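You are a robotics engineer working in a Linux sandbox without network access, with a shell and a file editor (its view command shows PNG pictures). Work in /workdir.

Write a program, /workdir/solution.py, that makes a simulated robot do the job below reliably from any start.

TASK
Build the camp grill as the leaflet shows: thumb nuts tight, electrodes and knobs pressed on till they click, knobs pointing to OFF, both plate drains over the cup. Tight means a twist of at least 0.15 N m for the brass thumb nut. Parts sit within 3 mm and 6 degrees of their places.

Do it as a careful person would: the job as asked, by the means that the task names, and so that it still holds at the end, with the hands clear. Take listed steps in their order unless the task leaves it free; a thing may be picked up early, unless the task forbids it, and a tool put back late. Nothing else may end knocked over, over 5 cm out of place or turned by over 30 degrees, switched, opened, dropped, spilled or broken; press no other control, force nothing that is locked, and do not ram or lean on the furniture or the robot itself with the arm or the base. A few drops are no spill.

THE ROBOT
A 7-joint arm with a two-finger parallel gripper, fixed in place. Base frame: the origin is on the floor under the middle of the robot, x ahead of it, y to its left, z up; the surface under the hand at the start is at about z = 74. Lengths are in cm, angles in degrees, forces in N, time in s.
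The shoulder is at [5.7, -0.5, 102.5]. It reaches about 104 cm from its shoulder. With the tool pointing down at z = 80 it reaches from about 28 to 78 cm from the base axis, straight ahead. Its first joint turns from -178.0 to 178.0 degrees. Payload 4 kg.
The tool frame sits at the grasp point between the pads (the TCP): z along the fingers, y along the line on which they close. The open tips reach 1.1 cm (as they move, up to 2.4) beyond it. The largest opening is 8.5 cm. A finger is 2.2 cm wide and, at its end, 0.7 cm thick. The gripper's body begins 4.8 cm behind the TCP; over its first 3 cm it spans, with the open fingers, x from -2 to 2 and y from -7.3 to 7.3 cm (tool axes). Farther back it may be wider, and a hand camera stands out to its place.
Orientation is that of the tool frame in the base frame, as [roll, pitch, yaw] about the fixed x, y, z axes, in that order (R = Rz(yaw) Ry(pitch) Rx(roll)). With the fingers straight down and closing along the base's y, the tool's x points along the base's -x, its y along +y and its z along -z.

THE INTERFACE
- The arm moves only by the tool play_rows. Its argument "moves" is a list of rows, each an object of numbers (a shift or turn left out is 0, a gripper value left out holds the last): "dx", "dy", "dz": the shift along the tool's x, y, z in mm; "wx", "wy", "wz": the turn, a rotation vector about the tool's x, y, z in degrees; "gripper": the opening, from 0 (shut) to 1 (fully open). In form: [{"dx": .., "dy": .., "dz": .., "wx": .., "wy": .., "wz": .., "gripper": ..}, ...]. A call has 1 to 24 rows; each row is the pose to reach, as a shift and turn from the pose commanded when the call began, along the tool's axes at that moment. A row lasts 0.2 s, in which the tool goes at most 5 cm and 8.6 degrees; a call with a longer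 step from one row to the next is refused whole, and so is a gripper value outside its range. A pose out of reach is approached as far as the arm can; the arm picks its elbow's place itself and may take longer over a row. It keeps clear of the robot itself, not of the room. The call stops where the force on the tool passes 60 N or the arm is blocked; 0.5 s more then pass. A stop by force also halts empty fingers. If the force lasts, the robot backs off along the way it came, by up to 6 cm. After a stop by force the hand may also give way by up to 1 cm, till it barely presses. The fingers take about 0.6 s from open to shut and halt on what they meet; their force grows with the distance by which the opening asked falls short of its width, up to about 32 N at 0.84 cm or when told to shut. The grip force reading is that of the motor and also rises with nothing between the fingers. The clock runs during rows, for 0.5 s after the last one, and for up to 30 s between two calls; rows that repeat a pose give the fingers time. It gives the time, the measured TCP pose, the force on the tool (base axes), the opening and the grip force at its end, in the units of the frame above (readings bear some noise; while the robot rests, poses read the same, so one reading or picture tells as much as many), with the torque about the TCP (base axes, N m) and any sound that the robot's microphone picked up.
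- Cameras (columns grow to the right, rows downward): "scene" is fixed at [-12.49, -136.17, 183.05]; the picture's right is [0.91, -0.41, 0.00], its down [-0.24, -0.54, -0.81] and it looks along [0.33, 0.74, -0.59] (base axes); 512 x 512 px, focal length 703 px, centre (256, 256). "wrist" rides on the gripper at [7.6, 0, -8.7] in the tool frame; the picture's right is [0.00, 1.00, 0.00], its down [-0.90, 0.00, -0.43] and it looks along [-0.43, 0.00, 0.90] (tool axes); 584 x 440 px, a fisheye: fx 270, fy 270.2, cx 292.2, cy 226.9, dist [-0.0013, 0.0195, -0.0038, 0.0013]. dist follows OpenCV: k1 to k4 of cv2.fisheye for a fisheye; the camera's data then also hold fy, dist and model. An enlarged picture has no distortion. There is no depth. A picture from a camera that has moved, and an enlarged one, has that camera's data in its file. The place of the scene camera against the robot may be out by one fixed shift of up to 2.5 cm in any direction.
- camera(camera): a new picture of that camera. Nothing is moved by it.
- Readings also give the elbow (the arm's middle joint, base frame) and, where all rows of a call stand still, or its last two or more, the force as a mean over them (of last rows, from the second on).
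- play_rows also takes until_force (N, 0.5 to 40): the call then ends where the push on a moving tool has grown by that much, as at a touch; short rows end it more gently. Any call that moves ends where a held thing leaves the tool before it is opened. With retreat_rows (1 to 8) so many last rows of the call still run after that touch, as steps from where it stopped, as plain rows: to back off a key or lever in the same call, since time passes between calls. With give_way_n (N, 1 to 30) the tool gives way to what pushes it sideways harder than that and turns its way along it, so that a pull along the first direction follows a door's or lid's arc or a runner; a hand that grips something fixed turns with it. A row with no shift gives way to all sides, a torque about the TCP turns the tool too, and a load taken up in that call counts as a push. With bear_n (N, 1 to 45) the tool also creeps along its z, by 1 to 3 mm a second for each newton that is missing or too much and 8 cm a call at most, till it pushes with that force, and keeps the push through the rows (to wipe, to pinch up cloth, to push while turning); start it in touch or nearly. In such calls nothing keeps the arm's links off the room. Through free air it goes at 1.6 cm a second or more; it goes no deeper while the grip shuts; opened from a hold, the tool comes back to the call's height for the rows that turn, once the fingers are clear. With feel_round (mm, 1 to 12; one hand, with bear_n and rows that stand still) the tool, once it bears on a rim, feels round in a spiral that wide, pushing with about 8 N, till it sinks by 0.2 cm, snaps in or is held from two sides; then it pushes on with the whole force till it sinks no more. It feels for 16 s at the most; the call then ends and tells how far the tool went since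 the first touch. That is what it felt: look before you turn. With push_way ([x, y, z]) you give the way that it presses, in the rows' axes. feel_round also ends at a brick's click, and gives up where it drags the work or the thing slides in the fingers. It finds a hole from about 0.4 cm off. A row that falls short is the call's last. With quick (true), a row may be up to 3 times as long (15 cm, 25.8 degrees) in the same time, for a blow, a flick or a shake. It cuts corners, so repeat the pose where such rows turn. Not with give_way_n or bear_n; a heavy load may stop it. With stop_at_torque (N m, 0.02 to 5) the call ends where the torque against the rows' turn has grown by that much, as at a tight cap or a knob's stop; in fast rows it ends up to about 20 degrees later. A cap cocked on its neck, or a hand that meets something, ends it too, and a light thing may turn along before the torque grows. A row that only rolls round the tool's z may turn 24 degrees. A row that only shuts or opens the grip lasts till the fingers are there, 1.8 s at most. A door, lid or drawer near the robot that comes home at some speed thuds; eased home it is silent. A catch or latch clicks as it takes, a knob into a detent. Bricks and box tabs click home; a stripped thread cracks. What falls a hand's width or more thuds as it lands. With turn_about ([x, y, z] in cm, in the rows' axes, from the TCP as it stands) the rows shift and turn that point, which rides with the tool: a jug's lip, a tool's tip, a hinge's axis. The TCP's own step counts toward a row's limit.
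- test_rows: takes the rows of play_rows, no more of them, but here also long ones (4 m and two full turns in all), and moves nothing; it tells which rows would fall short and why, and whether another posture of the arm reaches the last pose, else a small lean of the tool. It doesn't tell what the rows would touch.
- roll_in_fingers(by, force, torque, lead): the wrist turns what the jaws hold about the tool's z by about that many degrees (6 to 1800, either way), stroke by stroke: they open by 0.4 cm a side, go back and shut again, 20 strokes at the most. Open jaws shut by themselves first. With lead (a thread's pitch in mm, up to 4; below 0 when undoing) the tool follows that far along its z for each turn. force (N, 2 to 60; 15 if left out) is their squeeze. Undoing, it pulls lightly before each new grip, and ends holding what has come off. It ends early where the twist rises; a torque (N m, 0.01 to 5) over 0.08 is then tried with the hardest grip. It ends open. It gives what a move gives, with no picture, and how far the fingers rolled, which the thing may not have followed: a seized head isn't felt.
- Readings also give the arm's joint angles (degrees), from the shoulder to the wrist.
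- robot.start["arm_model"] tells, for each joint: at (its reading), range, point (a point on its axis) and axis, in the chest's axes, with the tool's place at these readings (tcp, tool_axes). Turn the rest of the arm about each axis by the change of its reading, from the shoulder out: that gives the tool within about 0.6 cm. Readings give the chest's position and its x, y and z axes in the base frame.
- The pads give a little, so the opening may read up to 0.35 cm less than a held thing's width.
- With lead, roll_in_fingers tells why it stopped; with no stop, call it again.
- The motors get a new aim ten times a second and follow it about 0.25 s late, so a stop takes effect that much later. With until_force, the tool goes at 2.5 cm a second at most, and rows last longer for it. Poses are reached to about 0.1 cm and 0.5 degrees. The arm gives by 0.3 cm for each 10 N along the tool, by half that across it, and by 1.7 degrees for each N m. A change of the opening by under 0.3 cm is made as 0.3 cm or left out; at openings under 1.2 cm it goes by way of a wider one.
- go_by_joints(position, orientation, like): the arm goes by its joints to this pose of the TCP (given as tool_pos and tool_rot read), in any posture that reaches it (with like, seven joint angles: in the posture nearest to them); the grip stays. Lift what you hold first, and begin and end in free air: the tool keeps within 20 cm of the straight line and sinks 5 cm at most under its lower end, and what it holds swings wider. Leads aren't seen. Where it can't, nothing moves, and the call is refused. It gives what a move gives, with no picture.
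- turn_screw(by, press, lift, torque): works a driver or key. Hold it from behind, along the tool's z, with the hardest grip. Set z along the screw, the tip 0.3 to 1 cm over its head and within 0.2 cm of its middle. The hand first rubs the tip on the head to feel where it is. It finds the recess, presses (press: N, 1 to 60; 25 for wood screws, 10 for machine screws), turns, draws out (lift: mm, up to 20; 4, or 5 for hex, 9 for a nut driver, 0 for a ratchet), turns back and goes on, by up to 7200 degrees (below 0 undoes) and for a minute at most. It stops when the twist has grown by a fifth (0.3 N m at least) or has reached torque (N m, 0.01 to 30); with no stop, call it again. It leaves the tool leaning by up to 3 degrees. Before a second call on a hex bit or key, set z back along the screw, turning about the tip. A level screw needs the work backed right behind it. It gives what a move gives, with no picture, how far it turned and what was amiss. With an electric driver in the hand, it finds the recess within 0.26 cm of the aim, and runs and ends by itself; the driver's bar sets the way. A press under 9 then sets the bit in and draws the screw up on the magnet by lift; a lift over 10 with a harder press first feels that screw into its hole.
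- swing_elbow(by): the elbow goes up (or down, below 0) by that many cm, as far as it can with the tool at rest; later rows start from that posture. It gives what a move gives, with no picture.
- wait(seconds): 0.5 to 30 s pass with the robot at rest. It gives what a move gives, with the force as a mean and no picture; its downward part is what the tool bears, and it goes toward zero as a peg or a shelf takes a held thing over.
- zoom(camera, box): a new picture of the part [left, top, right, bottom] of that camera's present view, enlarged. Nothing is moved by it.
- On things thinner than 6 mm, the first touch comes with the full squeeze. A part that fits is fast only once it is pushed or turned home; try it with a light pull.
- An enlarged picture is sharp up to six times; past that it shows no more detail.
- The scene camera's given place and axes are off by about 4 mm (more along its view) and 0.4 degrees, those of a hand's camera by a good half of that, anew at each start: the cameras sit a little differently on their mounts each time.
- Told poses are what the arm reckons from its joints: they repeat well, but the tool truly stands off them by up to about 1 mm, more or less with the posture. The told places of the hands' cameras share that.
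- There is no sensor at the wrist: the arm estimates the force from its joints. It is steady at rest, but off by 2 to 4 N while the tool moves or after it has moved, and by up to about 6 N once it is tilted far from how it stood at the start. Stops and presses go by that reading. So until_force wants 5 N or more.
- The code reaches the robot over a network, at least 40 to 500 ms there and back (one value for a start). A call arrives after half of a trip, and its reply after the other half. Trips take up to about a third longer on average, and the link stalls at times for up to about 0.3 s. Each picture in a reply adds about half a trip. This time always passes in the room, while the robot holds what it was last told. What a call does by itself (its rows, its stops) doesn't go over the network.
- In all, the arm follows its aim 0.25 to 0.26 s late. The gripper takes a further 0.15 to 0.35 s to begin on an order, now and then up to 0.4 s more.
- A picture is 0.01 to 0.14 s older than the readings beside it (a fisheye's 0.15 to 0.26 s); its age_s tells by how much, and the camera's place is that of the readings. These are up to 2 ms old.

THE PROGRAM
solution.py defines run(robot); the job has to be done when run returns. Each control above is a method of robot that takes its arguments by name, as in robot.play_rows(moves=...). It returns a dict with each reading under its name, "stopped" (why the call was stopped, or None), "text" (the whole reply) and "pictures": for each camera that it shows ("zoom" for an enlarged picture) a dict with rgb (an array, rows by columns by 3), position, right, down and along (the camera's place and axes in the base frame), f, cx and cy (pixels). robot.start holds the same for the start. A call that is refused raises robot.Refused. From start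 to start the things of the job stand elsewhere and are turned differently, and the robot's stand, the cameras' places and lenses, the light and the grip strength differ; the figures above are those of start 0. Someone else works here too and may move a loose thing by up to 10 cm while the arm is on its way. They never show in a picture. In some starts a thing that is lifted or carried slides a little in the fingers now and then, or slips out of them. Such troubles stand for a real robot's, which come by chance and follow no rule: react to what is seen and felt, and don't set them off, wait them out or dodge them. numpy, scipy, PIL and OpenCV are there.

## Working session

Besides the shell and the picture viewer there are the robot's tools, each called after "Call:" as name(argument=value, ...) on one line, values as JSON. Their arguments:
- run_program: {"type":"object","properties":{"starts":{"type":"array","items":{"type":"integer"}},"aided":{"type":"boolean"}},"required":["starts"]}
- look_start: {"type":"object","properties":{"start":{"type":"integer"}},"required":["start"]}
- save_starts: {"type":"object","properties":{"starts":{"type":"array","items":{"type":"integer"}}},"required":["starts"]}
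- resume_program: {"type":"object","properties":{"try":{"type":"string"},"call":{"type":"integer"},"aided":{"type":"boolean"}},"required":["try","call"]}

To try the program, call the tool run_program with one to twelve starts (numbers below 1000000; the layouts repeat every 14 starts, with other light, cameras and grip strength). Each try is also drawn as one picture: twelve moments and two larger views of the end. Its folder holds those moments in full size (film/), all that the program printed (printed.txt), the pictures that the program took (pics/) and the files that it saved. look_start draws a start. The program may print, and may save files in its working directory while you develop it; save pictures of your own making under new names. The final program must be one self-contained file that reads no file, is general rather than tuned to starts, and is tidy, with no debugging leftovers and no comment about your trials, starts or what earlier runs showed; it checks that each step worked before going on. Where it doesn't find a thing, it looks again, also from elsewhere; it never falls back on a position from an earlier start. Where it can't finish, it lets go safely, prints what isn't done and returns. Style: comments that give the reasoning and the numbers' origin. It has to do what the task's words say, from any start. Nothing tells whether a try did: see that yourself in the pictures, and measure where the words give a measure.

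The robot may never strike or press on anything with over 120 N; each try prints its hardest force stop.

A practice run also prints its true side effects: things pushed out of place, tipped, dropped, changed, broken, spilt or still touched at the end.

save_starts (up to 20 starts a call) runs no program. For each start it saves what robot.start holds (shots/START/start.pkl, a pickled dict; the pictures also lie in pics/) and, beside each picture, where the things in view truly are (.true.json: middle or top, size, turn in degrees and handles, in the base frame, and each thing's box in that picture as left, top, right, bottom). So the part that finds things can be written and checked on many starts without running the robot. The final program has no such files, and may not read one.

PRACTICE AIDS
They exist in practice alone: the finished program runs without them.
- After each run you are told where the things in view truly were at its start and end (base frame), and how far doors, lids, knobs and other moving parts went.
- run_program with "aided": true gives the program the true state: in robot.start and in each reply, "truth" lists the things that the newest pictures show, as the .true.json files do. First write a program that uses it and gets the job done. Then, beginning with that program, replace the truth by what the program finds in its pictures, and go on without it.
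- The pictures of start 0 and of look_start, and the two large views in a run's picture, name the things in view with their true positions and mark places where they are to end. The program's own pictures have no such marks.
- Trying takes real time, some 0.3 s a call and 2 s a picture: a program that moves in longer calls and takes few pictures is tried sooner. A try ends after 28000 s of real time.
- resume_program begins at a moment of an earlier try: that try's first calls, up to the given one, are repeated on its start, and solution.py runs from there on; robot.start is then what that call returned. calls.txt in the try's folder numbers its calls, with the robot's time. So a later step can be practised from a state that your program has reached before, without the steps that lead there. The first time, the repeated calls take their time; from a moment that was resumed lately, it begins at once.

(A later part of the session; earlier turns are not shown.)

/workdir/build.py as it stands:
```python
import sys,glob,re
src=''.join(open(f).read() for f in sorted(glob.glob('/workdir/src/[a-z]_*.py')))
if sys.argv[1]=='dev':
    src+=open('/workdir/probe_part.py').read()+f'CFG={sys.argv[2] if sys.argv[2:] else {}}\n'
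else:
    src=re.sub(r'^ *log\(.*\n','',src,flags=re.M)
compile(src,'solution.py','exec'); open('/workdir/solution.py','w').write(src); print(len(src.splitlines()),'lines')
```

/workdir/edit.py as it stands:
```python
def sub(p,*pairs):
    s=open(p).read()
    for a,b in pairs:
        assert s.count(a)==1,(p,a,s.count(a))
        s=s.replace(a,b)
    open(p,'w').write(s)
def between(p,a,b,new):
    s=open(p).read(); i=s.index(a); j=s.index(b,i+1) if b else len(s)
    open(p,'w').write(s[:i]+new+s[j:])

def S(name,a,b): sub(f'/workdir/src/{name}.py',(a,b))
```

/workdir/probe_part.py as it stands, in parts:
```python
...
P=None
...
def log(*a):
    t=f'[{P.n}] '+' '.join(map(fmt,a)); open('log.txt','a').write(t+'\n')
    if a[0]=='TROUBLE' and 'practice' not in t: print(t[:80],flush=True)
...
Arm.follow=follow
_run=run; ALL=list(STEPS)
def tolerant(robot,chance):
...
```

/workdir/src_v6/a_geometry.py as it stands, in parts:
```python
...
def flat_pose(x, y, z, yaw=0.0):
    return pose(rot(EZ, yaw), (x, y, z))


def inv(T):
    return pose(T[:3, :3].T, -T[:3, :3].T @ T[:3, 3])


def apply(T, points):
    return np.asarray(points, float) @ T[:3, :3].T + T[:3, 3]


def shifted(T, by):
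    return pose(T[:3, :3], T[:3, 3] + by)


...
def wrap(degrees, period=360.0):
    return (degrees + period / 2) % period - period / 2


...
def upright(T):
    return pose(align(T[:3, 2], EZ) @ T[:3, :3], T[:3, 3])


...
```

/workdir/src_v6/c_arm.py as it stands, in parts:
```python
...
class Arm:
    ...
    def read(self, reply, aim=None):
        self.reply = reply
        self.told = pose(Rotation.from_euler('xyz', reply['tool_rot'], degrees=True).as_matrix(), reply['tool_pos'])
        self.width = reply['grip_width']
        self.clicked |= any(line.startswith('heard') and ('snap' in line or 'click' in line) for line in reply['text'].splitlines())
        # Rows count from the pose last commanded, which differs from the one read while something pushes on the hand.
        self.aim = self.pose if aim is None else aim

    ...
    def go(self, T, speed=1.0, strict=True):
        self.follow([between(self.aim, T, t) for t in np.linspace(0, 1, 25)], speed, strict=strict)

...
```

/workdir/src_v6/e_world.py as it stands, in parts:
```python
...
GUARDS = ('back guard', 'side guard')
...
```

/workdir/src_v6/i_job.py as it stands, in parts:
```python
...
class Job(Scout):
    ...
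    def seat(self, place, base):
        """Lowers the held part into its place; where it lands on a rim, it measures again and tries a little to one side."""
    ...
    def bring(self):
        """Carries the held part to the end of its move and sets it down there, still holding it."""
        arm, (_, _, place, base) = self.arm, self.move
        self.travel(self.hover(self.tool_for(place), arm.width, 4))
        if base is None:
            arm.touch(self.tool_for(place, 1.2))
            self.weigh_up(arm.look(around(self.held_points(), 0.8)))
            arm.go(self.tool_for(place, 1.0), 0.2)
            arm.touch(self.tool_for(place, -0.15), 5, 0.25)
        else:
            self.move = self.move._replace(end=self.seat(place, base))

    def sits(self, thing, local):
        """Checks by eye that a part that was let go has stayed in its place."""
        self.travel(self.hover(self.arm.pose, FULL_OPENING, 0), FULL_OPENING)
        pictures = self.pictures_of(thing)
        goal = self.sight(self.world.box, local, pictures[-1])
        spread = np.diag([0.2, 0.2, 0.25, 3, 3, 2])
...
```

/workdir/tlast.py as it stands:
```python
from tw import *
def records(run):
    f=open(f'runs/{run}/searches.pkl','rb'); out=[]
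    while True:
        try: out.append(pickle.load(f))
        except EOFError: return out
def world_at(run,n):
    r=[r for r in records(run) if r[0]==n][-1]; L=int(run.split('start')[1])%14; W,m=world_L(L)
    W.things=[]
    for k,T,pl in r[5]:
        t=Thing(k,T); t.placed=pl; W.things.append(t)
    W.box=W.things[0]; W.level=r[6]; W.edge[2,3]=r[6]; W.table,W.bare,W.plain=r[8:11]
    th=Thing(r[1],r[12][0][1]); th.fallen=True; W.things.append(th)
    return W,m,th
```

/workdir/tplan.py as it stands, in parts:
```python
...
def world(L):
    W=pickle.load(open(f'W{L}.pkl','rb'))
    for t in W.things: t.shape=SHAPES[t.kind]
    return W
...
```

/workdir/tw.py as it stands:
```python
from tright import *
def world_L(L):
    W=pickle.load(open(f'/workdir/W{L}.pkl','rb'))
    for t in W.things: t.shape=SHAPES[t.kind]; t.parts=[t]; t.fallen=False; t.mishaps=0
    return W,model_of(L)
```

Call:
run_program(starts=[56,57,58,59,60,61,62,63,64,65])

```text
start 56: the program ran to its end; ended at 1690 s after 746 calls; force stops 0; side effects: none; picture: runs/039_start56/film.png
truly, at the start (base frame, cm): green fire box middle [43.0, 5.0, 77.7], turned -90.0 degrees; burner tube middle [26.4, 6.8, 74.9], turned -11.0 degrees; heat tent middle [33.0, -16.9, 75.1], turned -78.0 degrees; flat cooking plate middle [55.4, 33.3, 75.3], turned -84.0 degrees; burner tube middle [38.5, 33.6, 75.5], turned -176.0 degrees; heat tent middle [42.9, -46.3, 75.1], turned -10.0 degrees; ribbed cooking plate middle [66.3, -34.7, 75.3], turned 45.0 degrees; side wind guard middle [49.2, 55.3, 78.6], turned -17.0 degrees; side wind guard middle [48.2, 51.9, 78.6], turned -17.0 degrees; back wind guard middle [47.2, 48.6, 78.6], turned -17.0 degrees; drip cup middle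 [30.3, 54.8, 75.8], turned 116.0 degrees; brass thumb nut middle [34.9, -24.5, 75.0], turned 135.0 degrees; spark electrode middle [45.1, -15.0, 74.6], turned -176.0 degrees; grey gas knob middle [28.0, -28.6, 75.4], turned -50.0 degrees; brass thumb nut middle [61.9, 4.7, 75.0], turned -63.0 degrees; spark electrode middle [59.9, -10.3, 74.6], turned -27.0 degrees
truly, at the end (base frame, cm): green fire box middle [43.0, 5.0, 77.7], turned -90.0 degrees; flat cooking plate middle [44.9, 12.7, 82.1], turned -90.0 degrees; ribbed cooking plate middle [44.9, -2.7, 82.1], turned -90.0 degrees; side wind guard middle [45.6, -10.9, 82.0], turned 180.0 degrees; side wind guard middle [45.5, 21.0, 82.0], turned -180.0 degrees; back wind guard middle [54.8, 5.0, 82.0], turned 90.0 degrees; drip cup middle [34.1, 4.9, 79.2], turned 90.0 degrees; grey gas knob middle [33.3, -4.2, 81.2], turned -90.0 degrees; grey gas knob middle [33.3, 14.2, 81.2], turned -90.0 degrees; leaflet middle [79.0, 10.1, 87.3], turned -91.0 degrees; electrode block middle [42.0, -37.5, 74.9], turned -90.0 degrees
[71] TROUBLE the fingers missed the nut t 182.10 z 77.33 F (0.20 0.40 1.60) Tz 0
[79] TROUBLE the nut is not where it was t 191.70 z 82.70 F (-1.30 0.70 1.20) Tz
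[177] TROUBLE it slipped out of the fingers t 425.50 z 84.51 F (-0.60 0.70 0.30)
[204] TROUBLE it slipped out of the fingers t 481.60 z 80.62 F (-0.90 -0.80 0.90
[578] TROUBLE it slipped out of the fingers t 1284.50 z 93.22 F (-1.90 0.90 1.00
[691] TROUBLE the hand cannot get at the side guard t 1569.70 z 79.06 F (-0.90 -
The grill is built.
calls 746 real 1918 cpu 257

start 57: the program ran to its end; ended at 1172 s after 535 calls; force stops 0; side effects: none; picture: runs/039_start57/film.png
truly, at the start (base frame, cm): green fire box middle [42.8, 34.2, 77.7], turned -147.0 degrees; burner tube middle [13.1, 42.8, 75.5], turned -145.0 degrees; heat tent middle [70.2, -12.4, 75.1], turned -90.0 degrees; flat cooking plate middle [28.4, 61.2, 75.3], turned -139.0 degrees; burner tube middle [17.1, 45.7, 75.5], turned -145.0 degrees; heat tent middle [59.7, -3.6, 75.1], turned -77.0 degrees; ribbed cooking plate middle [65.5, 16.9, 75.3], turned -38.0 degrees; side wind guard middle [10.1, 71.2, 78.6], turned 45.0 degrees; side wind guard middle [12.6, 68.7, 78.6], turned 45.0 degrees; back wind guard middle [15.1, 66.3, 78.6], turned 45.0 degrees; drip cup middle [3.1, 58.7, 75.8], turned 59.0 degrees; brass thumb nut middle [55.7, 3.3, 75.0], turned -36.0 degrees; spark electrode middle [49.1, 13.0, 74.6], turned -94.0 degrees; grey gas knob middle [87.3, 1.2, 75.4], turned -66.0 degrees; brass thumb nut middle [76.9, 7.8, 75.0], turned -74.0 degrees; spark electrode middle [73.1, 28.8, 74.6], turned -44.0 degrees
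truly, at the end (base frame, cm): green fire box middle [42.8, 34.1, 77.7], turned -147.0 degrees; flat cooking plate middle [50.3, 36.7, 82.1], turned -147.0 degrees; ribbed cooking plate middle [37.3, 28.3, 82.1], turned -147.0 degrees; side wind guard middle [30.7, 23.3, 82.0], turned -57.0 degrees; side wind guard middle [57.7, 40.8, 82.0], turned 123.0 degrees; back wind guard middle [49.3, 24.3, 82.0], turned 33.0 degrees; drip cup middle [37.8, 41.6, 79.2], turned 34.0 degrees; grey gas knob middle [29.8, 37.2, 81.2], turned -146.0 degrees; grey gas knob middle [45.2, 47.3, 81.2], turned -147.0 degrees; burner block middle [13.9, 45.4, 74.7], turned -55.0 degrees
The grill is built.
calls 535 real 1319 cpu 122

start 58: the program ran to its end; ended at 1125 s after 475 calls; force stops 0; side effects: none; picture: runs/039_start58/film.png
truly, at the start (base frame, cm): green fire box middle [48.1, 9.2, 77.7], turned -87.0 degrees; burner tube middle [32.4, 37.8, 75.5], turned 172.0 degrees; heat tent middle [33.8, -17.6, 75.1], turned -120.0 degrees; flat cooking plate middle [53.7, 36.7, 75.3], turned -93.0 degrees; burner tube middle [37.4, 37.1, 75.5], turned 172.0 degrees; heat tent middle [36.6, -30.8, 75.1], turned -179.0 degrees; ribbed cooking plate middle [52.7, -20.1, 75.3], turned -94.0 degrees; side wind guard middle [47.5, 57.6, 78.6], turned 25.0 degrees; side wind guard middle [49.0, 54.5, 78.6], turned 25.0 degrees; back wind guard middle [50.5, 51.3, 78.6], turned 25.0 degrees; drip cup middle [34.0, 62.1, 75.8], turned 105.0 degrees; brass thumb nut middle [74.5, -16.5, 75.0], turned -91.0 degrees; spark electrode middle [77.7, -11.1, 74.6], turned 10.0 degrees; grey gas knob middle [56.5, -35.8, 75.4], turned -132.0 degrees;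 brass thumb nut middle [66.0, -38.3, 75.0], turned -32.0 degrees; spark electrode middle [29.4, -33.1, 74.6], turned 81.0 degrees
truly, at the end (base frame, cm): green fire box middle [48.1, 9.3, 77.7], turned -86.0 degrees; flat cooking plate middle [49.5, 17.1, 82.1], turned -86.0 degrees; ribbed cooking plate middle [50.4, 1.7, 82.1], turned -86.0 degrees; side wind guard middle [49.6, 25.2, 82.0], turned 4.0 degrees; side wind guard middle [51.6, -6.4, 82.0], turned 3.0 degrees; back wind guard middle [59.9, 9.9, 82.0], turned 94.0 degrees; drip cup middle [39.2, 8.7, 79.2], turned 94.0 degrees; grey gas knob middle [38.9, -0.5, 81.2], turned -86.0 degrees; grey gas knob middle [37.8, 17.8, 81.2], turned -87.0 degrees; burner block middle [34.8, 39.0, 74.7], turned -98.0 degrees; leaflet middle [83.6, 21.5, 87.3], turned -89.0 degrees
The grill is built.
calls 475 real 1251 cpu 96

start 59: the program ran to its end; ended at 1229 s after 520 calls; force stops 0; side effects: none; picture: runs/039_start59/film.png
truly, at the start (base frame, cm): green fire box middle [43.6, 23.7, 77.7], turned -93.0 degrees; burner tube middle [33.8, 53.9, 75.5], turned 173.0 degrees; heat tent middle [30.9, 1.1, 75.1], turned -96.0 degrees; flat cooking plate middle [56.0, 52.1, 75.3], turned -103.0 degrees; burner tube middle [24.7, 25.5, 74.9], turned -14.0 degrees; heat tent middle [29.7, -9.0, 75.1], turned -68.0 degrees; ribbed cooking plate middle [49.0, -4.2, 75.3], turned -96.0 degrees; side wind guard middle [38.5, 78.4, 78.6], turned -17.0 degrees; side wind guard middle [37.5, 75.1, 78.6], turned -17.0 degrees; back wind guard middle [36.4, 71.8, 78.6], turned -17.0 degrees; drip cup middle [25.9, 62.2, 75.8], turned 167.0 degrees; brass thumb nut middle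 [63.3, 9.9, 75.0], turned -58.0 degrees; spark electrode middle [25.2, -18.8, 74.6], turned -135.0 degrees; grey gas knob middle [43.7, -32.2, 75.4], turned 123.0 degrees; brass thumb nut middle [50.2, -17.8, 75.0], turned 152.0 degrees; spark electrode middle [71.0, -2.3, 74.6], turned 93.0 degrees
truly, at the end (base frame, cm): green fire box middle [43.6, 23.7, 77.7], turned -93.0 degrees; flat cooking plate middle [45.8, 31.3, 82.1], turned -93.0 degrees; ribbed cooking plate middle [45.2, 15.9, 82.1], turned -93.0 degrees; side wind guard middle [46.8, 39.4, 82.0], turned -3.0 degrees; side wind guard middle [45.4, 7.8, 82.0], turned 177.0 degrees; back wind guard middle [55.4, 23.2, 82.0], turned 87.0 degrees; drip cup middle [34.7, 24.2, 79.2], turned 87.0 degrees; grey gas knob middle [34.3, 33.4, 81.2], turned -92.0 degrees; grey gas knob middle [33.4, 15.0, 81.2], turned -93.0 degrees; guard block middle [37.3, 74.8, 75.0], turned -107.0 degrees; burner block middle [36.4, 55.2, 74.7], turned -97.0 degrees
The grill is built.
calls 520 real 1297 cpu 104

start 60: the program ran to its end; ended at 1297 s after 540 calls; force stops 0; side effects: none; picture: runs/039_start60/film.png
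truly, at the start (base frame, cm): green fire box middle [43.0, 15.0, 77.7], turned -90.0 degrees; burner tube middle [29.0, 40.8, 75.5], turned 177.0 degrees; heat tent middle [45.1, -14.4, 75.1], turned -148.0 degrees; flat cooking plate middle [52.7, 44.5, 75.3], turned -94.0 degrees; burner tube middle [34.0, 40.5, 75.5], turned 177.0 degrees; heat tent middle [31.3, -15.1, 75.1], turned 117.0 degrees; ribbed cooking plate middle [69.2, -30.1, 75.3], turned 127.0 degrees; side wind guard middle [43.6, 63.6, 78.6], turned 7.0 degrees; side wind guard middle [44.0, 60.1, 78.6], turned 7.0 degrees; back wind guard middle [44.5, 56.6, 78.6], turned 7.0 degrees; drip cup middle [42.3, 71.1, 75.8], turned 158.0 degrees; brass thumb nut middle [32.5, -32.2, 75.0], turned -133.0 degrees; spark electrode middle [36.3, -5.7, 74.6], turned 97.0 degrees; grey gas knob middle [29.4, -25.4, 75.4], turned 29.0 degrees; brass thumb nut middle [53.0, -11.4, 75.0], turned -14.0 degrees; spark electrode middle [57.0, -4.8, 74.6], turned 129.0 degrees
truly, at the end (base frame, cm): green fire box middle [43.0, 15.0, 77.7], turned -90.0 degrees; flat cooking plate middle [44.9, 22.7, 82.1], turned -90.0 degrees; ribbed cooking plate middle [44.9, 7.3, 82.1], turned -90.0 degrees; side wind guard middle [45.6, -0.8, 82.0], turned 180.0 degrees; side wind guard middle [45.5, 30.9, 82.0], turned 0.0 degrees; back wind guard middle [54.9, 14.9, 82.0], turned 90.0 degrees; drip cup middle [34.1, 15.0, 79.2], turned 90.0 degrees; grey gas knob middle [33.3, 24.2, 81.2], turned -90.0 degrees; grey gas knob middle [33.3, 5.8, 81.2], turned -91.0 degrees; leaflet middle [74.8, 23.0, 87.3], turned -90.0 degrees; electrode block middle [42.0, -27.5, 74.9], turned -90.0 degrees
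[235] TROUBLE the fingers missed the electrode t 629.20 z 76.70 F (-0.30 -4.00 1
[243] TROUBLE the electrode is not where it was t 642.50 z 83.08 F (-1.10 -1.30 
[451] TROUBLE it slipped out of the fingers t 1097.40 z 85.99 F (-2.20 -0.60 -1.
The grill is built.
calls 540 real 1368 cpu 146

start 61: the program ran to its end; ended at 1453 s after 619 calls; force stops 0; side effects: none; picture: runs/039_start61/film.png
truly, at the start (base frame, cm): green fire box middle [44.1, 39.0, 77.7], turned 41.0 degrees; burner tube middle [12.2, 41.0, 75.5], turned -141.0 degrees; heat tent middle [47.9, 9.5, 75.1], turned -65.0 degrees; flat cooking plate middle [28.1, 60.3, 75.3], turned 38.0 degrees; burner tube middle [16.0, 44.2, 75.5], turned -141.0 degrees; heat tent middle [56.7, 2.9, 75.1], turned -39.0 degrees; ribbed cooking plate middle [64.3, 19.1, 75.3], turned 130.0 degrees; side wind guard middle [12.1, 76.4, 78.6], turned 27.0 degrees; side wind guard middle [13.7, 73.3, 78.6], turned 27.0 degrees; back wind guard middle [15.3, 70.2, 78.6], turned 27.0 degrees; drip cup middle [0.0, 61.6, 75.8], turned 148.0 degrees; brass thumb nut middle [88.2, 28.9, 75.0], turned -55.0 degrees; spark electrode middle [72.3, 30.6, 74.6], turned -89.0 degrees; grey gas knob middle [76.8, -7.0, 75.4], turned -68.0 degrees; brass thumb nut middle [61.8, 32.6, 75.0], turned 89.0 degrees; spark electrode middle [63.4, -5.0, 74.6], turned 136.0 degrees
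truly, at the end (base frame, cm): green fire box middle [44.1, 39.0, 77.7], turned 41.0 degrees; flat cooking plate middle [37.1, 35.4, 82.1], turned 41.0 degrees; ribbed cooking plate middle [48.6, 45.5, 82.1], turned 41.0 degrees; side wind guard middle [30.5, 30.5, 82.0], turned -49.0 degrees; side wind guard middle [54.5, 51.3, 82.0], turned 131.0 degrees; back wind guard middle [36.4, 48.0, 82.0], turned 41.0 degrees; drip cup middle [50.0, 32.3, 79.2], turned 41.0 degrees; grey gas knob middle [57.5, 37.7, 81.2], turned 42.0 degrees; grey gas knob middle [43.5, 25.6, 81.2], turned 41.0 degrees; leaflet middle [66.6, 63.5, 87.3], turned -46.0 degrees
[454] TROUBLE it slipped out of the fingers t 1089.00 z 82.43 F (0.70 0.40 0.40)
The grill is built.
calls 619 real 1629 cpu 157

start 62: the program ran to its end; ended at 1254 s after 537 calls; force stops 0; side effects: none; picture: runs/039_start62/film.png
truly, at the start (base frame, cm): green fire box middle [48.6, -6.6, 77.7], turned -90.0 degrees; burner tube middle [72.0, 14.6, 74.9], turned 1.0 degrees; heat tent middle [41.4, -28.9, 75.1], turned -90.0 degrees; flat cooking plate middle [58.8, 19.7, 75.3], turned -93.0 degrees; burner tube middle [44.7, 20.0, 75.5], turned 180.0 degrees; heat tent middle [41.2, -35.5, 75.1], turned -90.0 degrees; ribbed cooking plate middle [70.9, -41.3, 75.3], turned -95.0 degrees; side wind guard middle [59.8, 38.4, 78.6], turned -5.0 degrees; side wind guard middle [59.5, 34.9, 78.6], turned -5.0 degrees; back wind guard middle [59.3, 31.4, 78.6], turned -5.0 degrees; drip cup middle [45.4, 44.8, 75.8], turned -128.0 degrees; brass thumb nut middle [58.8, -58.4, 75.0], turned -111.0 degrees; spark electrode middle [43.2, -42.0, 74.6], turned 95.0 degrees;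 grey gas knob middle [36.0, -42.5, 75.4], turned 76.0 degrees; brass thumb nut middle [55.4, -34.9, 75.0], turned -167.0 degrees; spark electrode middle [46.4, -54.6, 74.6], turned -79.0 degrees
truly, at the end (base frame, cm): green fire box middle [48.6, -6.6, 77.7], turned -90.0 degrees; flat cooking plate middle [50.4, 1.0, 82.1], turned -90.0 degrees; ribbed cooking plate middle [50.6, -14.4, 82.1], turned -89.0 degrees; side wind guard middle [50.9, 9.2, 82.0], turned 0.0 degrees; side wind guard middle [51.2, -22.5, 82.0], turned 0.0 degrees; back wind guard middle [60.3, -6.6, 82.0], turned -90.0 degrees; drip cup middle [39.5, -6.7, 79.2], turned -90.0 degrees; grey gas knob middle [38.8, 2.5, 81.2], turned -90.0 degrees; grey gas knob middle [38.9, -15.9, 81.2], turned -90.0 degrees; electrode block middle [52.0, -47.5, 74.9], turned -90.0 degrees; leaflet middle [88.2, -4.4, 87.3], turned -90.0 degrees
The grill is built.
calls 537 real 1336 cpu 115

start 63: the program ran to its end; ended at 1482 s after 563 calls; force stops 0; side effects: none; picture: runs/039_start63/film.png
truly, at the start (base frame, cm): green fire box middle [48.2, 1.7, 77.7], turned -94.0 degrees; burner tube middle [31.3, 12.1, 74.9], turned -178.0 degrees; heat tent middle [36.9, -21.5, 75.1], turned -79.0 degrees; flat cooking plate middle [56.4, 29.4, 75.3], turned -96.0 degrees; burner tube middle [36.1, 51.4, 74.9], turned -116.0 degrees; heat tent middle [34.7, -33.2, 75.1], turned 172.0 degrees; ribbed cooking plate middle [56.1, -25.5, 75.3], turned -91.0 degrees; side wind guard middle [52.5, 48.2, 78.6], turned 0.0 degrees; side wind guard middle [52.5, 44.7, 78.6], turned 0.0 degrees; back wind guard middle [52.5, 41.2, 78.6], turned 0.0 degrees; drip cup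 middle [36.2, 39.2, 75.8], turned -45.0 degrees; brass thumb nut middle [61.4, -54.0, 75.0], turned -100.0 degrees; spark electrode middle [45.0, -49.1, 74.6], turned 99.0 degrees; grey gas knob middle [37.3, -44.4, 75.4], turned 82.0 degrees; brass thumb nut middle [40.8, -31.0, 75.0], turned 167.0 degrees; spark electrode middle [58.5, -49.5, 74.6], turned 140.0 degrees
truly, at the end (base frame, cm): green fire box middle [48.2, 1.8, 77.7], turned -94.0 degrees; flat cooking plate middle [50.6, 9.3, 82.1], turned -94.0 degrees; ribbed cooking plate middle [49.6, -6.1, 82.1], turned -94.0 degrees; side wind guard middle [51.8, 17.4, 82.0], turned -4.0 degrees; side wind guard middle [49.6, -14.2, 82.0], turned -4.0 degrees; back wind guard middle [60.3, 0.9, 82.0], turned 86.0 degrees; drip cup middle [39.2, 2.4, 79.2], turned -94.0 degrees; grey gas knob middle [37.9, -6.8, 81.2], turned -94.0 degrees; grey gas knob middle [39.1, 11.6, 81.2], turned -93.0 degrees; leaflet middle [86.0, -4.5, 87.3], turned -88.0 degrees; electrode block middle [47.0, -42.5, 74.9], turned -90.0 degrees
[33] TROUBLE the fingers missed the burner t 112.60 z 76.66 F (0.00 -1.10 -0.80)
The grill is built.
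calls 563 real 1444 cpu 138

start 64: the program ran to its end; ended at 1474 s after 587 calls; force stops 0; side effects: none; picture: runs/039_start64/film.png
truly, at the start (base frame, cm): green fire box middle [49.9, -1.1, 77.7], turned -92.0 degrees; burner tube middle [47.3, 30.2, 74.9], turned -171.0 degrees; heat tent middle [37.0, -29.8, 75.1], turned -24.0 degrees; flat cooking plate middle [60.8, 27.7, 75.3], turned 177.0 degrees; burner tube middle [38.9, 30.8, 75.5], turned -172.0 degrees; heat tent middle [49.6, -53.5, 75.1], turned 178.0 degrees; ribbed cooking plate middle [53.1, -30.8, 75.3], turned -88.0 degrees; side wind guard middle [52.5, 48.2, 78.6], turned 0.0 degrees; side wind guard middle [52.5, 44.7, 78.6], turned 0.0 degrees; back wind guard middle [52.5, 41.2, 78.6], turned 0.0 degrees; drip cup middle [54.0, 57.2, 75.8], turned -93.0 degrees; brass thumb nut middle [69.2, -26.5, 75.0], turned -17.0 degrees; spark electrode middle [62.0, -47.2, 74.6], turned 179.0 degrees; grey gas knob middle [67.5, -36.4, 75.4], turned 92.0 degrees; brass thumb nut middle [80.9, -39.7, 75.0], turned 101.0 degrees; spark electrode middle [66.2, -12.7, 74.6], turned -150.0 degrees
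truly, at the end (base frame, cm): green fire box middle [49.9, -1.1, 77.7], turned -92.0 degrees; flat cooking plate middle [52.0, 6.6, 82.1], turned -91.0 degrees; ribbed cooking plate middle [51.6, -8.8, 82.1], turned -92.0 degrees; side wind guard middle [51.9, -17.0, 82.0], turned -2.0 degrees; side wind guard middle [52.9, 14.7, 82.0], turned -2.0 degrees; back wind guard middle [61.8, -1.5, 82.0], turned 88.0 degrees; drip cup middle [41.0, -0.8, 79.2], turned -92.0 degrees; grey gas knob middle [39.9, -9.9, 81.2], turned -92.0 degrees; grey gas knob middle [40.5, 8.4, 81.2], turned -92.0 degrees; leaflet middle [86.0, 4.5, 87.3], turned -88.0 degrees; electrode block middle [47.0, -42.5, 74.9], turned -90.0 degrees
[386] TROUBLE the fingers missed the knob t 998.80 z 78.20 F (-0.20 0.30 2.20) T
[395] TROUBLE the knob is not where it was t 1014.90 z 83.76 F (1.10 -0.60 0.60)
The grill is built.
calls 587 real 1586 cpu 151

start 65: the program ran to its end; ended at 1219 s after 540 calls; force stops 0; side effects: none; picture: runs/039_start65/film.png
truly, at the start (base frame, cm): green fire box middle [51.6, 3.4, 77.7], turned -90.0 degrees; burner tube middle [41.6, 33.2, 75.5], turned 155.0 degrees; heat tent middle [40.2, -18.4, 75.1], turned -89.0 degrees; flat cooking plate middle [64.0, 29.8, 75.3], turned -87.0 degrees; burner tube middle [46.1, 31.0, 75.5], turned 155.0 degrees; heat tent middle [39.9, -28.8, 75.1], turned -148.0 degrees; ribbed cooking plate middle [58.0, -25.2, 75.3], turned -88.0 degrees; side wind guard middle [56.1, 58.1, 78.6], turned 14.0 degrees; side wind guard middle [56.9, 54.7, 78.6], turned 14.0 degrees; back wind guard middle [57.8, 51.4, 78.6], turned 14.0 degrees; drip cup middle [38.5, 56.0, 75.8], turned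 136.0 degrees; brass thumb nut middle [59.4, -43.8, 75.0], turned -77.0 degrees; spark electrode middle [73.6, -8.9, 74.6], turned -173.0 degrees; grey gas knob middle [41.3, -45.6, 75.4], turned -25.0 degrees; brass thumb nut middle [70.8, -15.9, 75.0], turned 67.0 degrees; spark electrode middle [34.4, -5.8, 74.6], turned 28.0 degrees
truly, at the end (base frame, cm): green fire box middle [51.6, 3.4, 77.7], turned -90.0 degrees; flat cooking plate middle [53.5, 11.1, 82.1], turned -90.0 degrees; ribbed cooking plate middle [53.5, -4.3, 82.1], turned -90.0 degrees; side wind guard middle [54.2, -12.8, 82.0], turned -180.0 degrees; side wind guard middle [54.0, 19.2, 82.0], turned 0.0 degrees; back wind guard middle [63.3, 3.4, 82.0], turned 90.0 degrees; drip cup middle [42.6, 3.4, 79.2], turned 90.0 degrees; grey gas knob middle [41.9, -5.9, 81.2], turned -90.0 degrees; grey gas knob middle [41.8, 12.5, 81.2], turned -90.0 degrees; leaflet middle [88.6, -6.3, 87.3], turned -89.0 degrees; electrode block middle [52.0, -37.5, 74.9], turned -90.0 degrees
[366] TROUBLE it slipped out of the fingers t 854.90 z 81.38 F (-0.90 0.70 -1.30
[392] TROUBLE it slipped out of the fingers t 914.80 z 81.28 F (-2.30 -0.20 -0.7
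The grill is built.
calls 540 real 1349 cpu 157
```

```bash
cd /workdir; ls runs/039_start58 | grep -v jpg; python3 anom.py 039 | cut -c1-190 | head -150
```

```text
calls.txt
film
film.png
fits.pkl
log.txt
pics
printed.txt
replies.txt
solution.py
039_start56 [71] TROUBLE the fingers missed the nut; [79] TROUBLE the nut is not where it was; [177] TROUBLE it slipped out of the fingers; [204] TROUBLE it slipped out of the fingers; [546]
039_start57 [2] refused (104.65 38.00 107.00 0.00 0.00 0.00) 0 it found ; [3] refused (104.65 38.00 107.00 0.00 0.00 0.00) 7 it found ; [4] refused (104.65 38.00 107.00 0.00 0.00 0.00) 14 it
039_start58 [67]insp nut 0.38; [431] check back guard (0.03 0.05 0.10) (-3.76 0.12 0.09) 0.84; [474] check side guard (-0.07 0.17 0.06) (4.55 0.31 0.24) 0.82
039_start59 [155]rim nut 1.18; [480] check side guard (0.08 -0.09 0.00) (-4.77 -0.13 -0.02) 0.80
039_start60 [76]sight nut -0.05 0.07 0.43; [139]insp nut 0.41; [235] TROUBLE the fingers missed the electrode; [243] TROUBLE the electrode is not where it was; [295]sight tent -0.03 0.11 0.4
039_start61 [2] refused (108.75 38.00 107.00 0.00 0.00 0.00) 0 it found ; [3] refused (108.75 38.00 107.00 0.00 0.00 0.00) 7 it found ; [4] refused (108.75 38.00 107.00 0.00 0.00 0.00) 14 it
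039_start62 [80]rim nut 1.14; [332]rim tent 0.44; [492] check back guard (0.04 0.06 0.06) (4.44 0.11 0.03) 0.81; [514] check side guard (0.07 0.11 0.06) (4.29 -0.12 0.01) 0.82
039_start63 [33] TROUBLE the fingers missed the burner; [540] check side guard (0.03 0.10 0.02) (4.10 0.03 0.11) 0.81
039_start64 [386] TROUBLE the fingers missed the knob; [395] TROUBLE the knob is not where it was
039_start65 [366] TROUBLE it slipped out of the fingers; [392] TROUBLE it slipped out of the fingers; [492] check back guard (0.03 0.65 -0.00) (0.33 0.24 -0.06) 0.81; [513]sight side -0.18 -
```

```bash
cd /workdir && cat > t.py <<'E'
from tlast import *
for run in ('038_start17','038_start18','038_start22','038_start25'):
    rs=records(run); seen={}
    for r in rs:
        tr=r[13]; box=[t for t in tr if 'fire box' in t['name']]
        if not box: continue
        b=box[0]; B=flat_pose(*b['centre'],b['turn'])
        for t in tr:
            p=apply(inv(B),t['centre'])
            if abs(p[0])<17 and abs(p[1])<13 and p[2]>-0.5 and t is not b: seen[(t['name'],np.sign(round(p[0])))]=(p.round(2).tolist(),round(wrap(t['turn']-b['turn'])),t.get('tilt'))
    print(run, b)
    for k in sorted(seen): print('  ',k[0],seen[k])
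E
PYTHONPATH=.:$PYTHONPATH python3 t.py
```

```text
Traceback (most recent call last):
  File "/workdir/t.py", line 7, in <module>
    b=box[0]; B=flat_pose(*b['centre'],b['turn'])
                                       ~^^^^^^^^
KeyError: 'turn'
```

```bash
cd /workdir && cat > t0.py <<'E'
from tlast import *
rs=records('038_start22'); print(rs[-1][13][:3])
E
PYTHONPATH=.:$PYTHONPATH python3 t0.py; python3 anom.py 039 | cut -c1-1100 | grep -E "start(56|60|61|65)"
```

```text
[{'name': 'green fire box', 'centre': [49.9, -1.0, 77.7], 'size': [33.1, 25.0, 7.5], 'yaw': -92.0, 'tilt': 0, 'foot_top_z': [74.0, 81.5]}, {'name': 'burner tube', 'centre': [51.6, 6.6, 78.0], 'size': [2.2, 14.2, 1.8], 'yaw': -92.0, 'tilt': 0, 'foot_top_z': [77.1, 78.9]}, {'name': 'heat tent', 'centre': [49.5, -8.7, 79.5], 'size': [4.8, 9.7, 2.2], 'yaw': 89.0, 'tilt': 0, 'foot_top_z': [78.4, 80.5]}]
039_start56 [71] TROUBLE the fingers missed the nut; [79] TROUBLE the nut is not where it was; [177] TROUBLE it slipped out of the fingers; [204] TROUBLE it slipped out of the fingers; [546] check flat plate (-0.26 -0.00 0.15) (-0.08 -1.46 -0.29) 0.63; [578] TROUBLE it slipped out of the fingers; [601] drawn 0.00 (30.32 45.73 83.83 0.00 0.00 -1.55) (-1.25 ; [612] drawn 8.53 (32.07 46.28 75.34 0.00 0.00 61.87) (14.55 ; [623] drawn 0.00 (20.64 59.25 76.63 0.00 0.00 0.49) (2.17 1.; [634] drawn 8.53 (21.38 59.18 75.34 0.00 0.00 3.29) (-1.40 -; [645] drawn 0.00 (21.62 59.29 76.66 0.00 0.00 58.72) (1.25 2; [656] drawn 8.53 (21.79 59.53 75.34 0.00 0.00 -7.49) (0.92 -; [667] drawn 8.53 (-0.09 56.23 75.34 0.00 0.00 1.23) (-9.24 -; [678] drawn 8.53 (-21.92 51.25 75.34 0.00 0.00 -47.14) (-21.; [690] drawn 8.53 (-48.78 40.09 75.34 0.00 0.00 70.15) (-7.84; [691] TROUBLE the hand cannot get at the side guard
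039_start60 [76]sight nut -0.05 0.07 0.43; [139]insp nut 0.41; [235] TROUBLE the fingers missed the electrode; [243] TROUBLE the electrode is not where it was; [295]sight tent -0.03 0.11 0.43; [302]sight tent -0.03 0.1 0.39; [312]sight tent 0.04 0.09 0.44; [434]sight ribbed 0.01 0.08 0.38; [451] TROUBLE it slipped out of the fingers; [514]sight side -0.13 -0.11 0.41
039_start61 [2] refused (108.75 38.00 107.00 0.00 0.00 0.00) 0 it found ; [3] refused (108.75 38.00 107.00 0.00 0.00 0.00) 7 it found ; [4] refused (108.75 38.00 107.00 0.00 0.00 0.00) 14 it found; [76]insp nut 0.39; [343]sight electrode -0.02 -0.0 0.43; [364]rim tent 0.45; [370]rim tent 0.5; [374]nudge tent; [376]rim tent 0.62; [380]nudge tent; [454] TROUBLE it slipped out of the fingers; [485]inhand cup [-0.22, -0.08, 0.56] 0.59; [488]rim cup 1.0; [494]rim cup 1.02; [498]nudge cup; [500]rim cup 1.05; [504]nudge cup; [618]sight side 0.01 -0.06 0.44
039_start65 [366] TROUBLE it slipped out of the fingers; [392] TROUBLE it slipped out of the fingers; [492] check back guard (0.03 0.65 -0.00) (0.33 0.24 -0.06) 0.81; [513]sight side -0.18 -0.2 0.43; [513] check side guard (0.07 0.22 0.11) (3.62 -0.01 -0.13) 0.80
```

```bash
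cd /workdir && sed -i "s/\['turn'\]/['yaw']/g" t.py && PYTHONPATH=.:$PYTHONPATH python3 t.py; grep -h "check.*guard" runs/039_start*/log.txt runs/037_start*/log.txt | awk '{print $3,$5,$6,$7,$8,$9,$10}' | column -c 200
```

```text
038_start17 {'name': 'green fire box', 'centre': [43.6, 23.7, 77.7], 'size': [33.1, 25.0, 7.5], 'yaw': -93.0, 'tilt': 0, 'foot_top_z': [74.0, 81.5]}
   back wind guard ([-0.02, 11.82, 4.3], -180, 4)
   brass thumb nut ([-7.8, 7.5, 1.5], -44, 0)
   brass thumb nut ([7.62, 7.51, 1.5], 17, 0)
   burner tube ([-7.69, 1.6, 0.3], 0, 0)
   burner tube ([7.63, 1.6, 0.3], 0, 0)
   drip cup ([-0.03, -8.91, 1.5], -180, 0)
   flat cooking plate ([-7.71, 1.9, 4.4], 0, 0)
   grey gas knob ([9.22, -9.73, 3.5], 1, 0)
   heat tent ([12.28, -1.16, 1.1], 0, 18)
   ribbed cooking plate ([7.71, 1.91, 4.4], 0, 0)
   side wind guard ([15.79, 2.53, 4.3], -90, 5)
   spark electrode ([-3.0, -0.16, 0.3], 149, 0)
   spark electrode ([3.01, -0.14, 0.3], -8, 0)
038_start18 {'name': 'green fire box', 'centre': [42.8, 14.5, 77.7], 'size': [33.1, 25.0, 7.5], 'yaw': -91.0, 'tilt': 0, 'foot_top_z': [74.0, 81.5]}
   back wind guard ([0.19, 12.31, 4.3], 0, 5)
   brass thumb nut ([-7.63, 7.57, 1.5], 58, 0)
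   brass thumb nut ([7.77, 7.44, 1.5], 58, 0)
   drip cup ([-0.04, -9.0, 1.5], -180, 0)
   flat cooking plate ([-7.74, 1.97, 4.4], -1, 0)
   grey gas knob ([-9.23, -9.66, 3.5], 0, 0)
   heat tent ([-7.7, 0.07, 1.8], 0, 0)
   heat tent ([7.8, -0.16, 1.8], -180, 0)
   ribbed cooking plate ([7.77, 1.84, 4.4], 0, 0)
   side wind guard ([-15.75, 2.63, 4.3], -90, 5)
   side wind guard ([8.81, -0.55, 4.7], -2, 90)
   spark electrode ([-3.0, -0.05, 0.3], -169, 0)
038_start22 {'name': 'green fire box', 'centre': [49.9, -1.0, 77.7], 'size': [33.1, 25.0, 7.5], 'yaw': -92.0, 'tilt': 0, 'foot_top_z': [74.0, 81.5]}
   back wind guard ([-0.01, 11.81, 4.3], 0, 3)
   brass thumb nut ([-7.76, 7.43, 1.5], -104, 0)
   brass thumb nut ([7.64, 7.47, 1.5], 62, 0)
   burner tube ([-7.65, 1.43, 0.3], 0, 0)
   drip cup ([0.11, -8.9, 1.5], 0, 0)
   flat cooking plate ([-7.67, 1.73, 4.4], 0, 0)
   grey gas knob ([-9.16, -9.83, 3.5], 0, 0)
   heat tent ([10.99, 6.19, 0.7], 35, 107)
   ribbed cooking plate ([7.74, 1.97, 4.4], 0, 0)
   side wind guard ([-16.09, 2.44, 4.3], 90, 0)
   spark electrode ([-2.99, -0.2, 0.3], 141, 0)
   spark electrode ([3.01, -0.1, 0.3], -33, 0)
038_start25 {'name': 'green fire box', 'centre': [54.1, 22.8, 77.7], 'size': [33.1, 25.0, 7.5], 'yaw': -179.0, 'tilt': 0, 'foot_top_z': [74.0, 81.5]}
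   back wind guard ([-0.09, 12.2, 4.3], 0, 2)
   brass thumb nut ([-7.77, 7.44, 1.5], 142, 0)
   brass thumb nut ([7.63, 7.57, 1.5], -157, 0)
   burner tube ([-7.67, 1.53, 0.3], 1, 0)
   burner tube ([7.63, 1.67, 0.3], 0, 0)
   drip cup ([0.04, -9.0, 1.5], 0, 0)
   flat cooking plate ([-7.67, 1.73, 4.4], 1, 0)
   grey gas knob ([-9.07, -9.74, 3.5], 0, 0)
   heat tent ([-7.7, -0.17, 1.8], 0, 0)
   heat tent ([7.7, -0.03, 1.8], -179, 0)
   ribbed cooking plate ([7.63, 1.87, 4.4], 0, 0)
   side wind guard ([16.05, 2.52, 4.3], 90, 0)
   spark electrode ([-3.0, -0.15, 0.3], 172, 0)
   spark electrode ([3.0, -0.05, 0.3], -49, 0)bash: column: command not found
```

```bash
cd /workdir && for s in 57 58 60 62 63 65; do echo == $s; awk '/take back guard/{p=1} p' runs/039_start$s/log.txt | grep -E "take|in hand|aim|landed|check" | cut -c1-150; done
```

```text
== 57
[459] take back guard (0) (82.40 66.87 82.98 0.00 0.00 -37.15) -> (29.07 49.81 86.38 0.00 0.00 4.81)
[472] in hand (0.03 -0.01 0.00) (-0.02 -0.01 -0.36) 0.75 0.00
[473] aim (0 0) (-0.00 0.02 3.24) (-0.05 0.21 -0.09)
[475] landed 0.15 (-0.04 0.03) t 1060.60 z 86.40 F (2.00 1.80 -1.50) Tz -0.04 w 0.27  S
[481] check back guard (0.02 -0.04 0.31) (-4.90 -0.04 0.17) 0.83
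[481] take side guard (1) (85.49 67.94 83.18 -9.69 -11.45 -40.24) -> (37.31 65.81 86.58 14.97 -0.90 86.58)
[495] in hand (0.18 0.03 -0.01) (0.07 -0.07 -0.05) 0.78 0.00
[496] aim (0 0) (0.04 0.02 3.25) (0.21 0.10 0.12)
[498] landed 2.09 (0.06 -0.02) t 1102.90 z 88.49 F (0.10 0.40 -0.20) Tz 0.05 w 0.27  S
[501] in hand (0.01 0.01 0.01) (0.03 0.02 -0.07) 0.81 0.00
[502] aim (0 0) (-0.05 0.03 3.22) (0.03 -0.13 0.38)
[504] landed 0.09 (-0.05 0.00) t 1113.90 z 86.49 F (-0.90 -0.50 -0.10) Tz 0.09 w 0.30  S
[510] check side guard (-0.13 -0.09 0.09) (-0.01 0.75 -0.22) 0.85
[510] take side guard (1) (87.67 70.25 83.18 -10.12 -11.07 -42.42) -> (45.35 34.26 86.58 -14.70 2.98 -101.47)
[524] in hand (0.02 0.15 0.02) (0.11 -0.04 -0.53) 0.72 0.00
[525] aim (0 0) (0.07 -0.01 3.23) (0.23 0.08 0.15)
[527] landed 0.11 (0.02 -0.00) t 1159.20 z 86.57 F (2.00 2.10 -0.60) Tz -0.07 w 0.27  S
[534] check side guard (-0.05 -0.02 0.13) (1.10 0.10 0.21) 0.82
== 58
[409] take back guard (0) (49.18 67.50 83.02 0.00 0.00 -24.17) -> (10.44 54.96 86.42 0.00 0.00 83.00)
[422] in hand (0.08 -0.09 0.00) (-0.20 -0.07 -0.13) 0.79 0.00
[423] aim (0 0) (0.01 0.03 3.29) (-0.27 -0.02 -0.18)
[425] landed 0.12 (0.07 -0.02) t 1020.90 z 86.50 F (0.50 2.50 0.40) Tz 0.13 w 0.28  S
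[431] check back guard (0.03 0.05 0.10) (-3.76 0.12 0.09) 0.84
[431] take side guard (0) (51.83 69.01 83.02 0.00 0.00 -26.82) -> (-8.31 45.96 86.42 0.00 0.00 11.75)
[444] in hand (-0.05 0.02 0.00) (-0.11 0.05 -0.11) 0.60 0.00
[445] aim (0 0) (0.07 0.01 3.18) (0.09 0.05 0.37)
[447] landed 0.03 (0.09 -0.05) t 1068.80 z 86.53 F (0.00 3.20 1.00) Tz 0.03 w 0.28  S
[453] check side guard (0.08 -0.04 0.05) (-2.47 -0.11 -0.20) 0.80
[453] take side guard (1) (54.95 69.40 83.22 -7.49 -13.00 -29.94) -> (31.03 49.15 86.62 -6.95 -13.29 -27.59)
[465] in hand (-0.01 0.03 -0.01) (0.03 -0.07 0.08) 0.72 0.00
[466] aim (0 0) (0.01 0.03 3.26) (0.03 0.27 0.11)
[468] landed 0.06 (0.02 0.03) t 1112.50 z 86.71 F (0.40 3.10 -0.20) Tz -0.08 w 0.28  S
[474] check side guard (-0.07 0.17 0.06) (4.55 0.31 0.24) 0.82
== 60
[441] take back guard (1) (56.57 67.58 83.24 -11.30 -9.87 -48.87) -> (15.30 51.04 86.64 14.47 -3.95 74.72)
[471] take fallen back guard Grasp 0.30 (55.64 68.39 83.08 0.00 0.00 -48.71) -> (16.85 51.43 86.44 0.00 0.00 73.17) tilt 0.00
[482] in hand (-0.11 -0.06 -0.00) (-0.14 -0.03 0.16) 0.77 0.00
[483] aim (0 0) (0.07 0.02 3.23) (0.07 -0.14 -0.17)
[485] landed 0.06 (-0.00 0.02) t 1179.40 z 86.47 F (-0.50 0.20 0.70) Tz -0.06 w 0.27  S
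[491] check back guard (-0.01 -0.06 0.07) (-2.51 0.17 -0.16) 0.77
[491] take side guard (1) (58.45 70.25 83.24 -11.62 -9.49 -50.75) -> (39.00 49.20 86.64 -9.44 -11.66 -38.98)
[504] in hand (-0.02 -0.02 0.00) (-0.05 0.06 0.09) 0.67 0.00
[505] aim (0 0) (-0.03 -0.03 3.23) (0.17 -0.26 -0.21)
[508] landed 0.03 (-0.00 -0.01) t 1225.90 z 86.69 F (0.70 -0.80 3.90) Tz 0.05 w 0.27  S
[514] check side guard (0.04 0.10 0.08) (2.30 -0.00 -0.20) 0.73
[514] take side guard (2) (60.19 73.00 83.24 -11.90 -9.13 127.51) -> (-1.61 41.14 86.64 -0.43 14.99 1.63)
[530] in hand (0.14 -0.07 0.00) (-0.24 -0.12 0.15) 0.50 0.00
[531] aim (0 0) (-0.09 -0.01 3.23) (0.02 -0.08 0.00)
[533] landed 0.00 (0.03 -0.00) t 1284.40 z 86.63 F (-1.80 0.60 3.90) Tz -0.01 w 0.27  S
[539] check side guard (0.09 0.01 0.08) (-3.24 -0.02 -0.05) 0.76
== 62
[468] take back guard (0) (30.73 61.92 83.04 0.00 0.00 -35.31) -> (-6.70 54.97 86.44 0.00 0.00 -82.81)
[482] in hand (-0.02 0.27 0.10) (-0.17 -0.02 -0.07) 0.81 0.00
[483] aim (0 0) (-0.02 0.04 3.18) (0.12 0.07 -0.09)
[485] landed -0.08 (-0.05 -0.01) t 1149.20 z 86.45 F (-1.80 0.50 1.40) Tz 0.01 w 0.28  S
[492] check back guard (0.04 0.06 0.06) (4.44 0.11 0.03) 0.81
[492] take side guard (0) (35.68 66.21 83.04 0.00 0.00 -40.26) -> (12.02 45.92 86.44 0.00 0.00 -11.53)
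[505] in hand (0.05 -0.02 -0.00) (-0.02 -0.11 -0.04) 0.74 0.00
[506] aim (0 0) (0.05 -0.01 3.16) (0.18 -0.09 -0.27)
[508] landed 0.05 (0.03 -0.01) t 1195.80 z 86.43 F (-1.40 -0.60 2.10) Tz -0.22 w 0.28  S
[514] check side guard (0.07 0.11 0.06) (4.29 -0.12 0.01) 0.82
[514] take side guard (0) (33.29 64.00 83.04 0.00 0.00 -37.87) -> (-26.53 50.50 86.44 0.00 0.00 27.01)
[527] in hand (0.00 -0.02 0.00) (0.00 0.04 -0.13) 0.72 0.00
[528] aim (0 0) (0.04 -0.04 3.23) (-0.00 0.16 0.03)
[530] landed 0.04 (0.06 -0.01) t 1241.80 z 86.44 F (-2.40 0.60 2.10) Tz 0.01 w 0.28  S
[536] check side guard (0.10 -0.02 0.11) (-2.89 -0.00 -0.02) 0.80
== 63
[497] take back guard (0) (41.44 62.12 83.03 0.00 0.00 -41.43) -> (0.88 54.28 86.43 0.00 0.00 85.10)
[510] in hand (-0.17 -0.01 -0.00) (-0.02 0.00 -0.01) 0.81 0.00
[511] aim (0 0) (0.04 0.05 3.31) (-0.10 -0.11 0.17)
[513] landed -0.03 (0.00 -0.02) t 1366.60 z 86.43 F (-1.30 0.40 -0.20) Tz 0.04 w 0.27  S
[519] check back guard (-0.04 -0.14 -0.13) (-0.49 -0.00 0.06) 0.85
[519] take side guard (0) (45.94 66.96 83.03 0.00 0.00 -45.93) -> (20.90 49.11 86.43 0.00 0.00 -24.93)
[531] in hand (-0.02 0.03 -0.00) (0.04 -0.39 0.18) 0.68 0.00
[532] aim (0 0) (-0.01 0.01 3.21) (0.16 0.28 -0.15)
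[534] landed 0.00 (-0.02 0.03) t 1415.70 z 86.46 F (-1.00 0.00 0.10) Tz 0.05 w 0.27  S
[540] check side guard (0.03 0.10 0.02) (4.10 0.03 0.11) 0.81
[540] take side guard (0) (43.77 64.49 83.03 0.00 0.00 -43.76) -> (-18.41 45.97 86.43 0.00 0.00 14.38)
[553] in hand (-0.03 -0.02 -0.00) (-0.10 -0.37 -0.10) 0.72 0.00
[554] aim (0 0) (0.01 0.00 3.23) (0.11 0.27 0.09)
[556] landed 0.02 (-0.04 0.04) t 1467.50 z 86.47 F (0.00 0.60 -0.50) Tz 0.26 w 0.27  S
[562] check side guard (0.08 0.43 0.05) (0.39 -0.43 0.06) 0.81
== 65
[469] take back guard (1) (45.48 71.71 83.18 -7.84 -12.79 -31.51) -> (2.13 57.60 86.58 14.99 -0.52 88.01)
[483] in hand (0.07 0.12 -0.00) (0.17 -0.01 0.09) 0.80 0.00
[484] aim (0 0) (0.03 -0.06 3.26) (0.09 -0.00 -0.10)
[486] landed 0.14 (-0.03 -0.00) t 1109.00 z 86.69 F (-0.80 0.00 -0.20) Tz -0.09 w 0.29  S
[492] check back guard (0.03 0.65 -0.00) (0.33 0.24 -0.06) 0.81
[492] take side guard (1) (47.80 73.60 83.18 -8.35 -12.46 -33.84) -> (22.85 50.50 86.58 -5.79 -13.84 -22.72)
[504] in hand (-0.01 0.02 -0.02) (0.01 -0.06 0.16) 0.65 0.00
[505] aim (0 0) (-0.06 0.00 3.12) (0.25 0.36 -0.37)
[507] landed 0.05 (-0.08 0.01) t 1150.60 z 86.66 F (-1.60 0.20 -0.40) Tz -0.13 w 0.29  S
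[513] check side guard (0.07 0.22 0.11) (3.62 -0.01 -0.13) 0.80
[513] take side guard (2) (50.01 75.61 83.18 -8.83 -12.13 143.96) -> (-14.18 51.04 86.58 -3.71 14.53 14.31)
[530] in hand (-0.10 0.01 0.01) (-0.06 -0.38 0.01) 0.65 0.00
[531] aim (0 0) (0.11 -0.01 3.24) (-0.06 0.38 0.18)
[533] landed -0.01 (0.03 0.02) t 1207.00 z 86.58 F (-1.10 2.00 0.00) Tz 0.08 w 0.29  S
[539] check side guard (0.09 0.00 0.07) (1.42 -0.01 0.10) 0.89
```

```bash
cd /workdir && PYTHONPATH=.:$PYTHONPATH python3 - <<'E'
from edit import *
S('i_job','''        else:
            self.move = self.move._replace(end=self.seat(place, base))
''','''        else:
            self.move = self.move._replace(end=self.seat(place, base))
            if self.held.kind in GUARDS:
                # Left to itself, a guard topples across the 2 mm of play in its clips till its middle is 3 mm out.
                # Laid against one cheek, on the side to which it leans, it stays upright.
                arm.go(shifted(arm.aim, np.copysign(0.22, -place[2, 1]) * place[:3, 1]), 0.1)
''')
s=open('probe_part.py').read()
s=s.replace("_run=run; ALL","""_sits=Job.sits
def sits(self,thing,local):
    r=_sits(self,thing,local); box=[t for t in P.truth if 'fire box' in t['name']]
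    if box:
        B=flat_pose(*box[0]['centre'],box[0]['yaw'])
        log('  TRUE',[(t['name'][:4],apply(inv(B),t['centre'])[:2],t['tilt']) for t in P.truth if thing.kind.split()[0] in t['name'] and np.linalg.norm(t['centre']-thing.middle)<3],'meant',(inv(self.world.box.pose)@self.move.end)[:3,1:3].T)
    return r
Job.sits=sits
_run=run; ALL""")
open('probe_part.py','w').write(s)
E
python3 build.py dev "{'*':('9','')}"
```

```text
2648 lines
```

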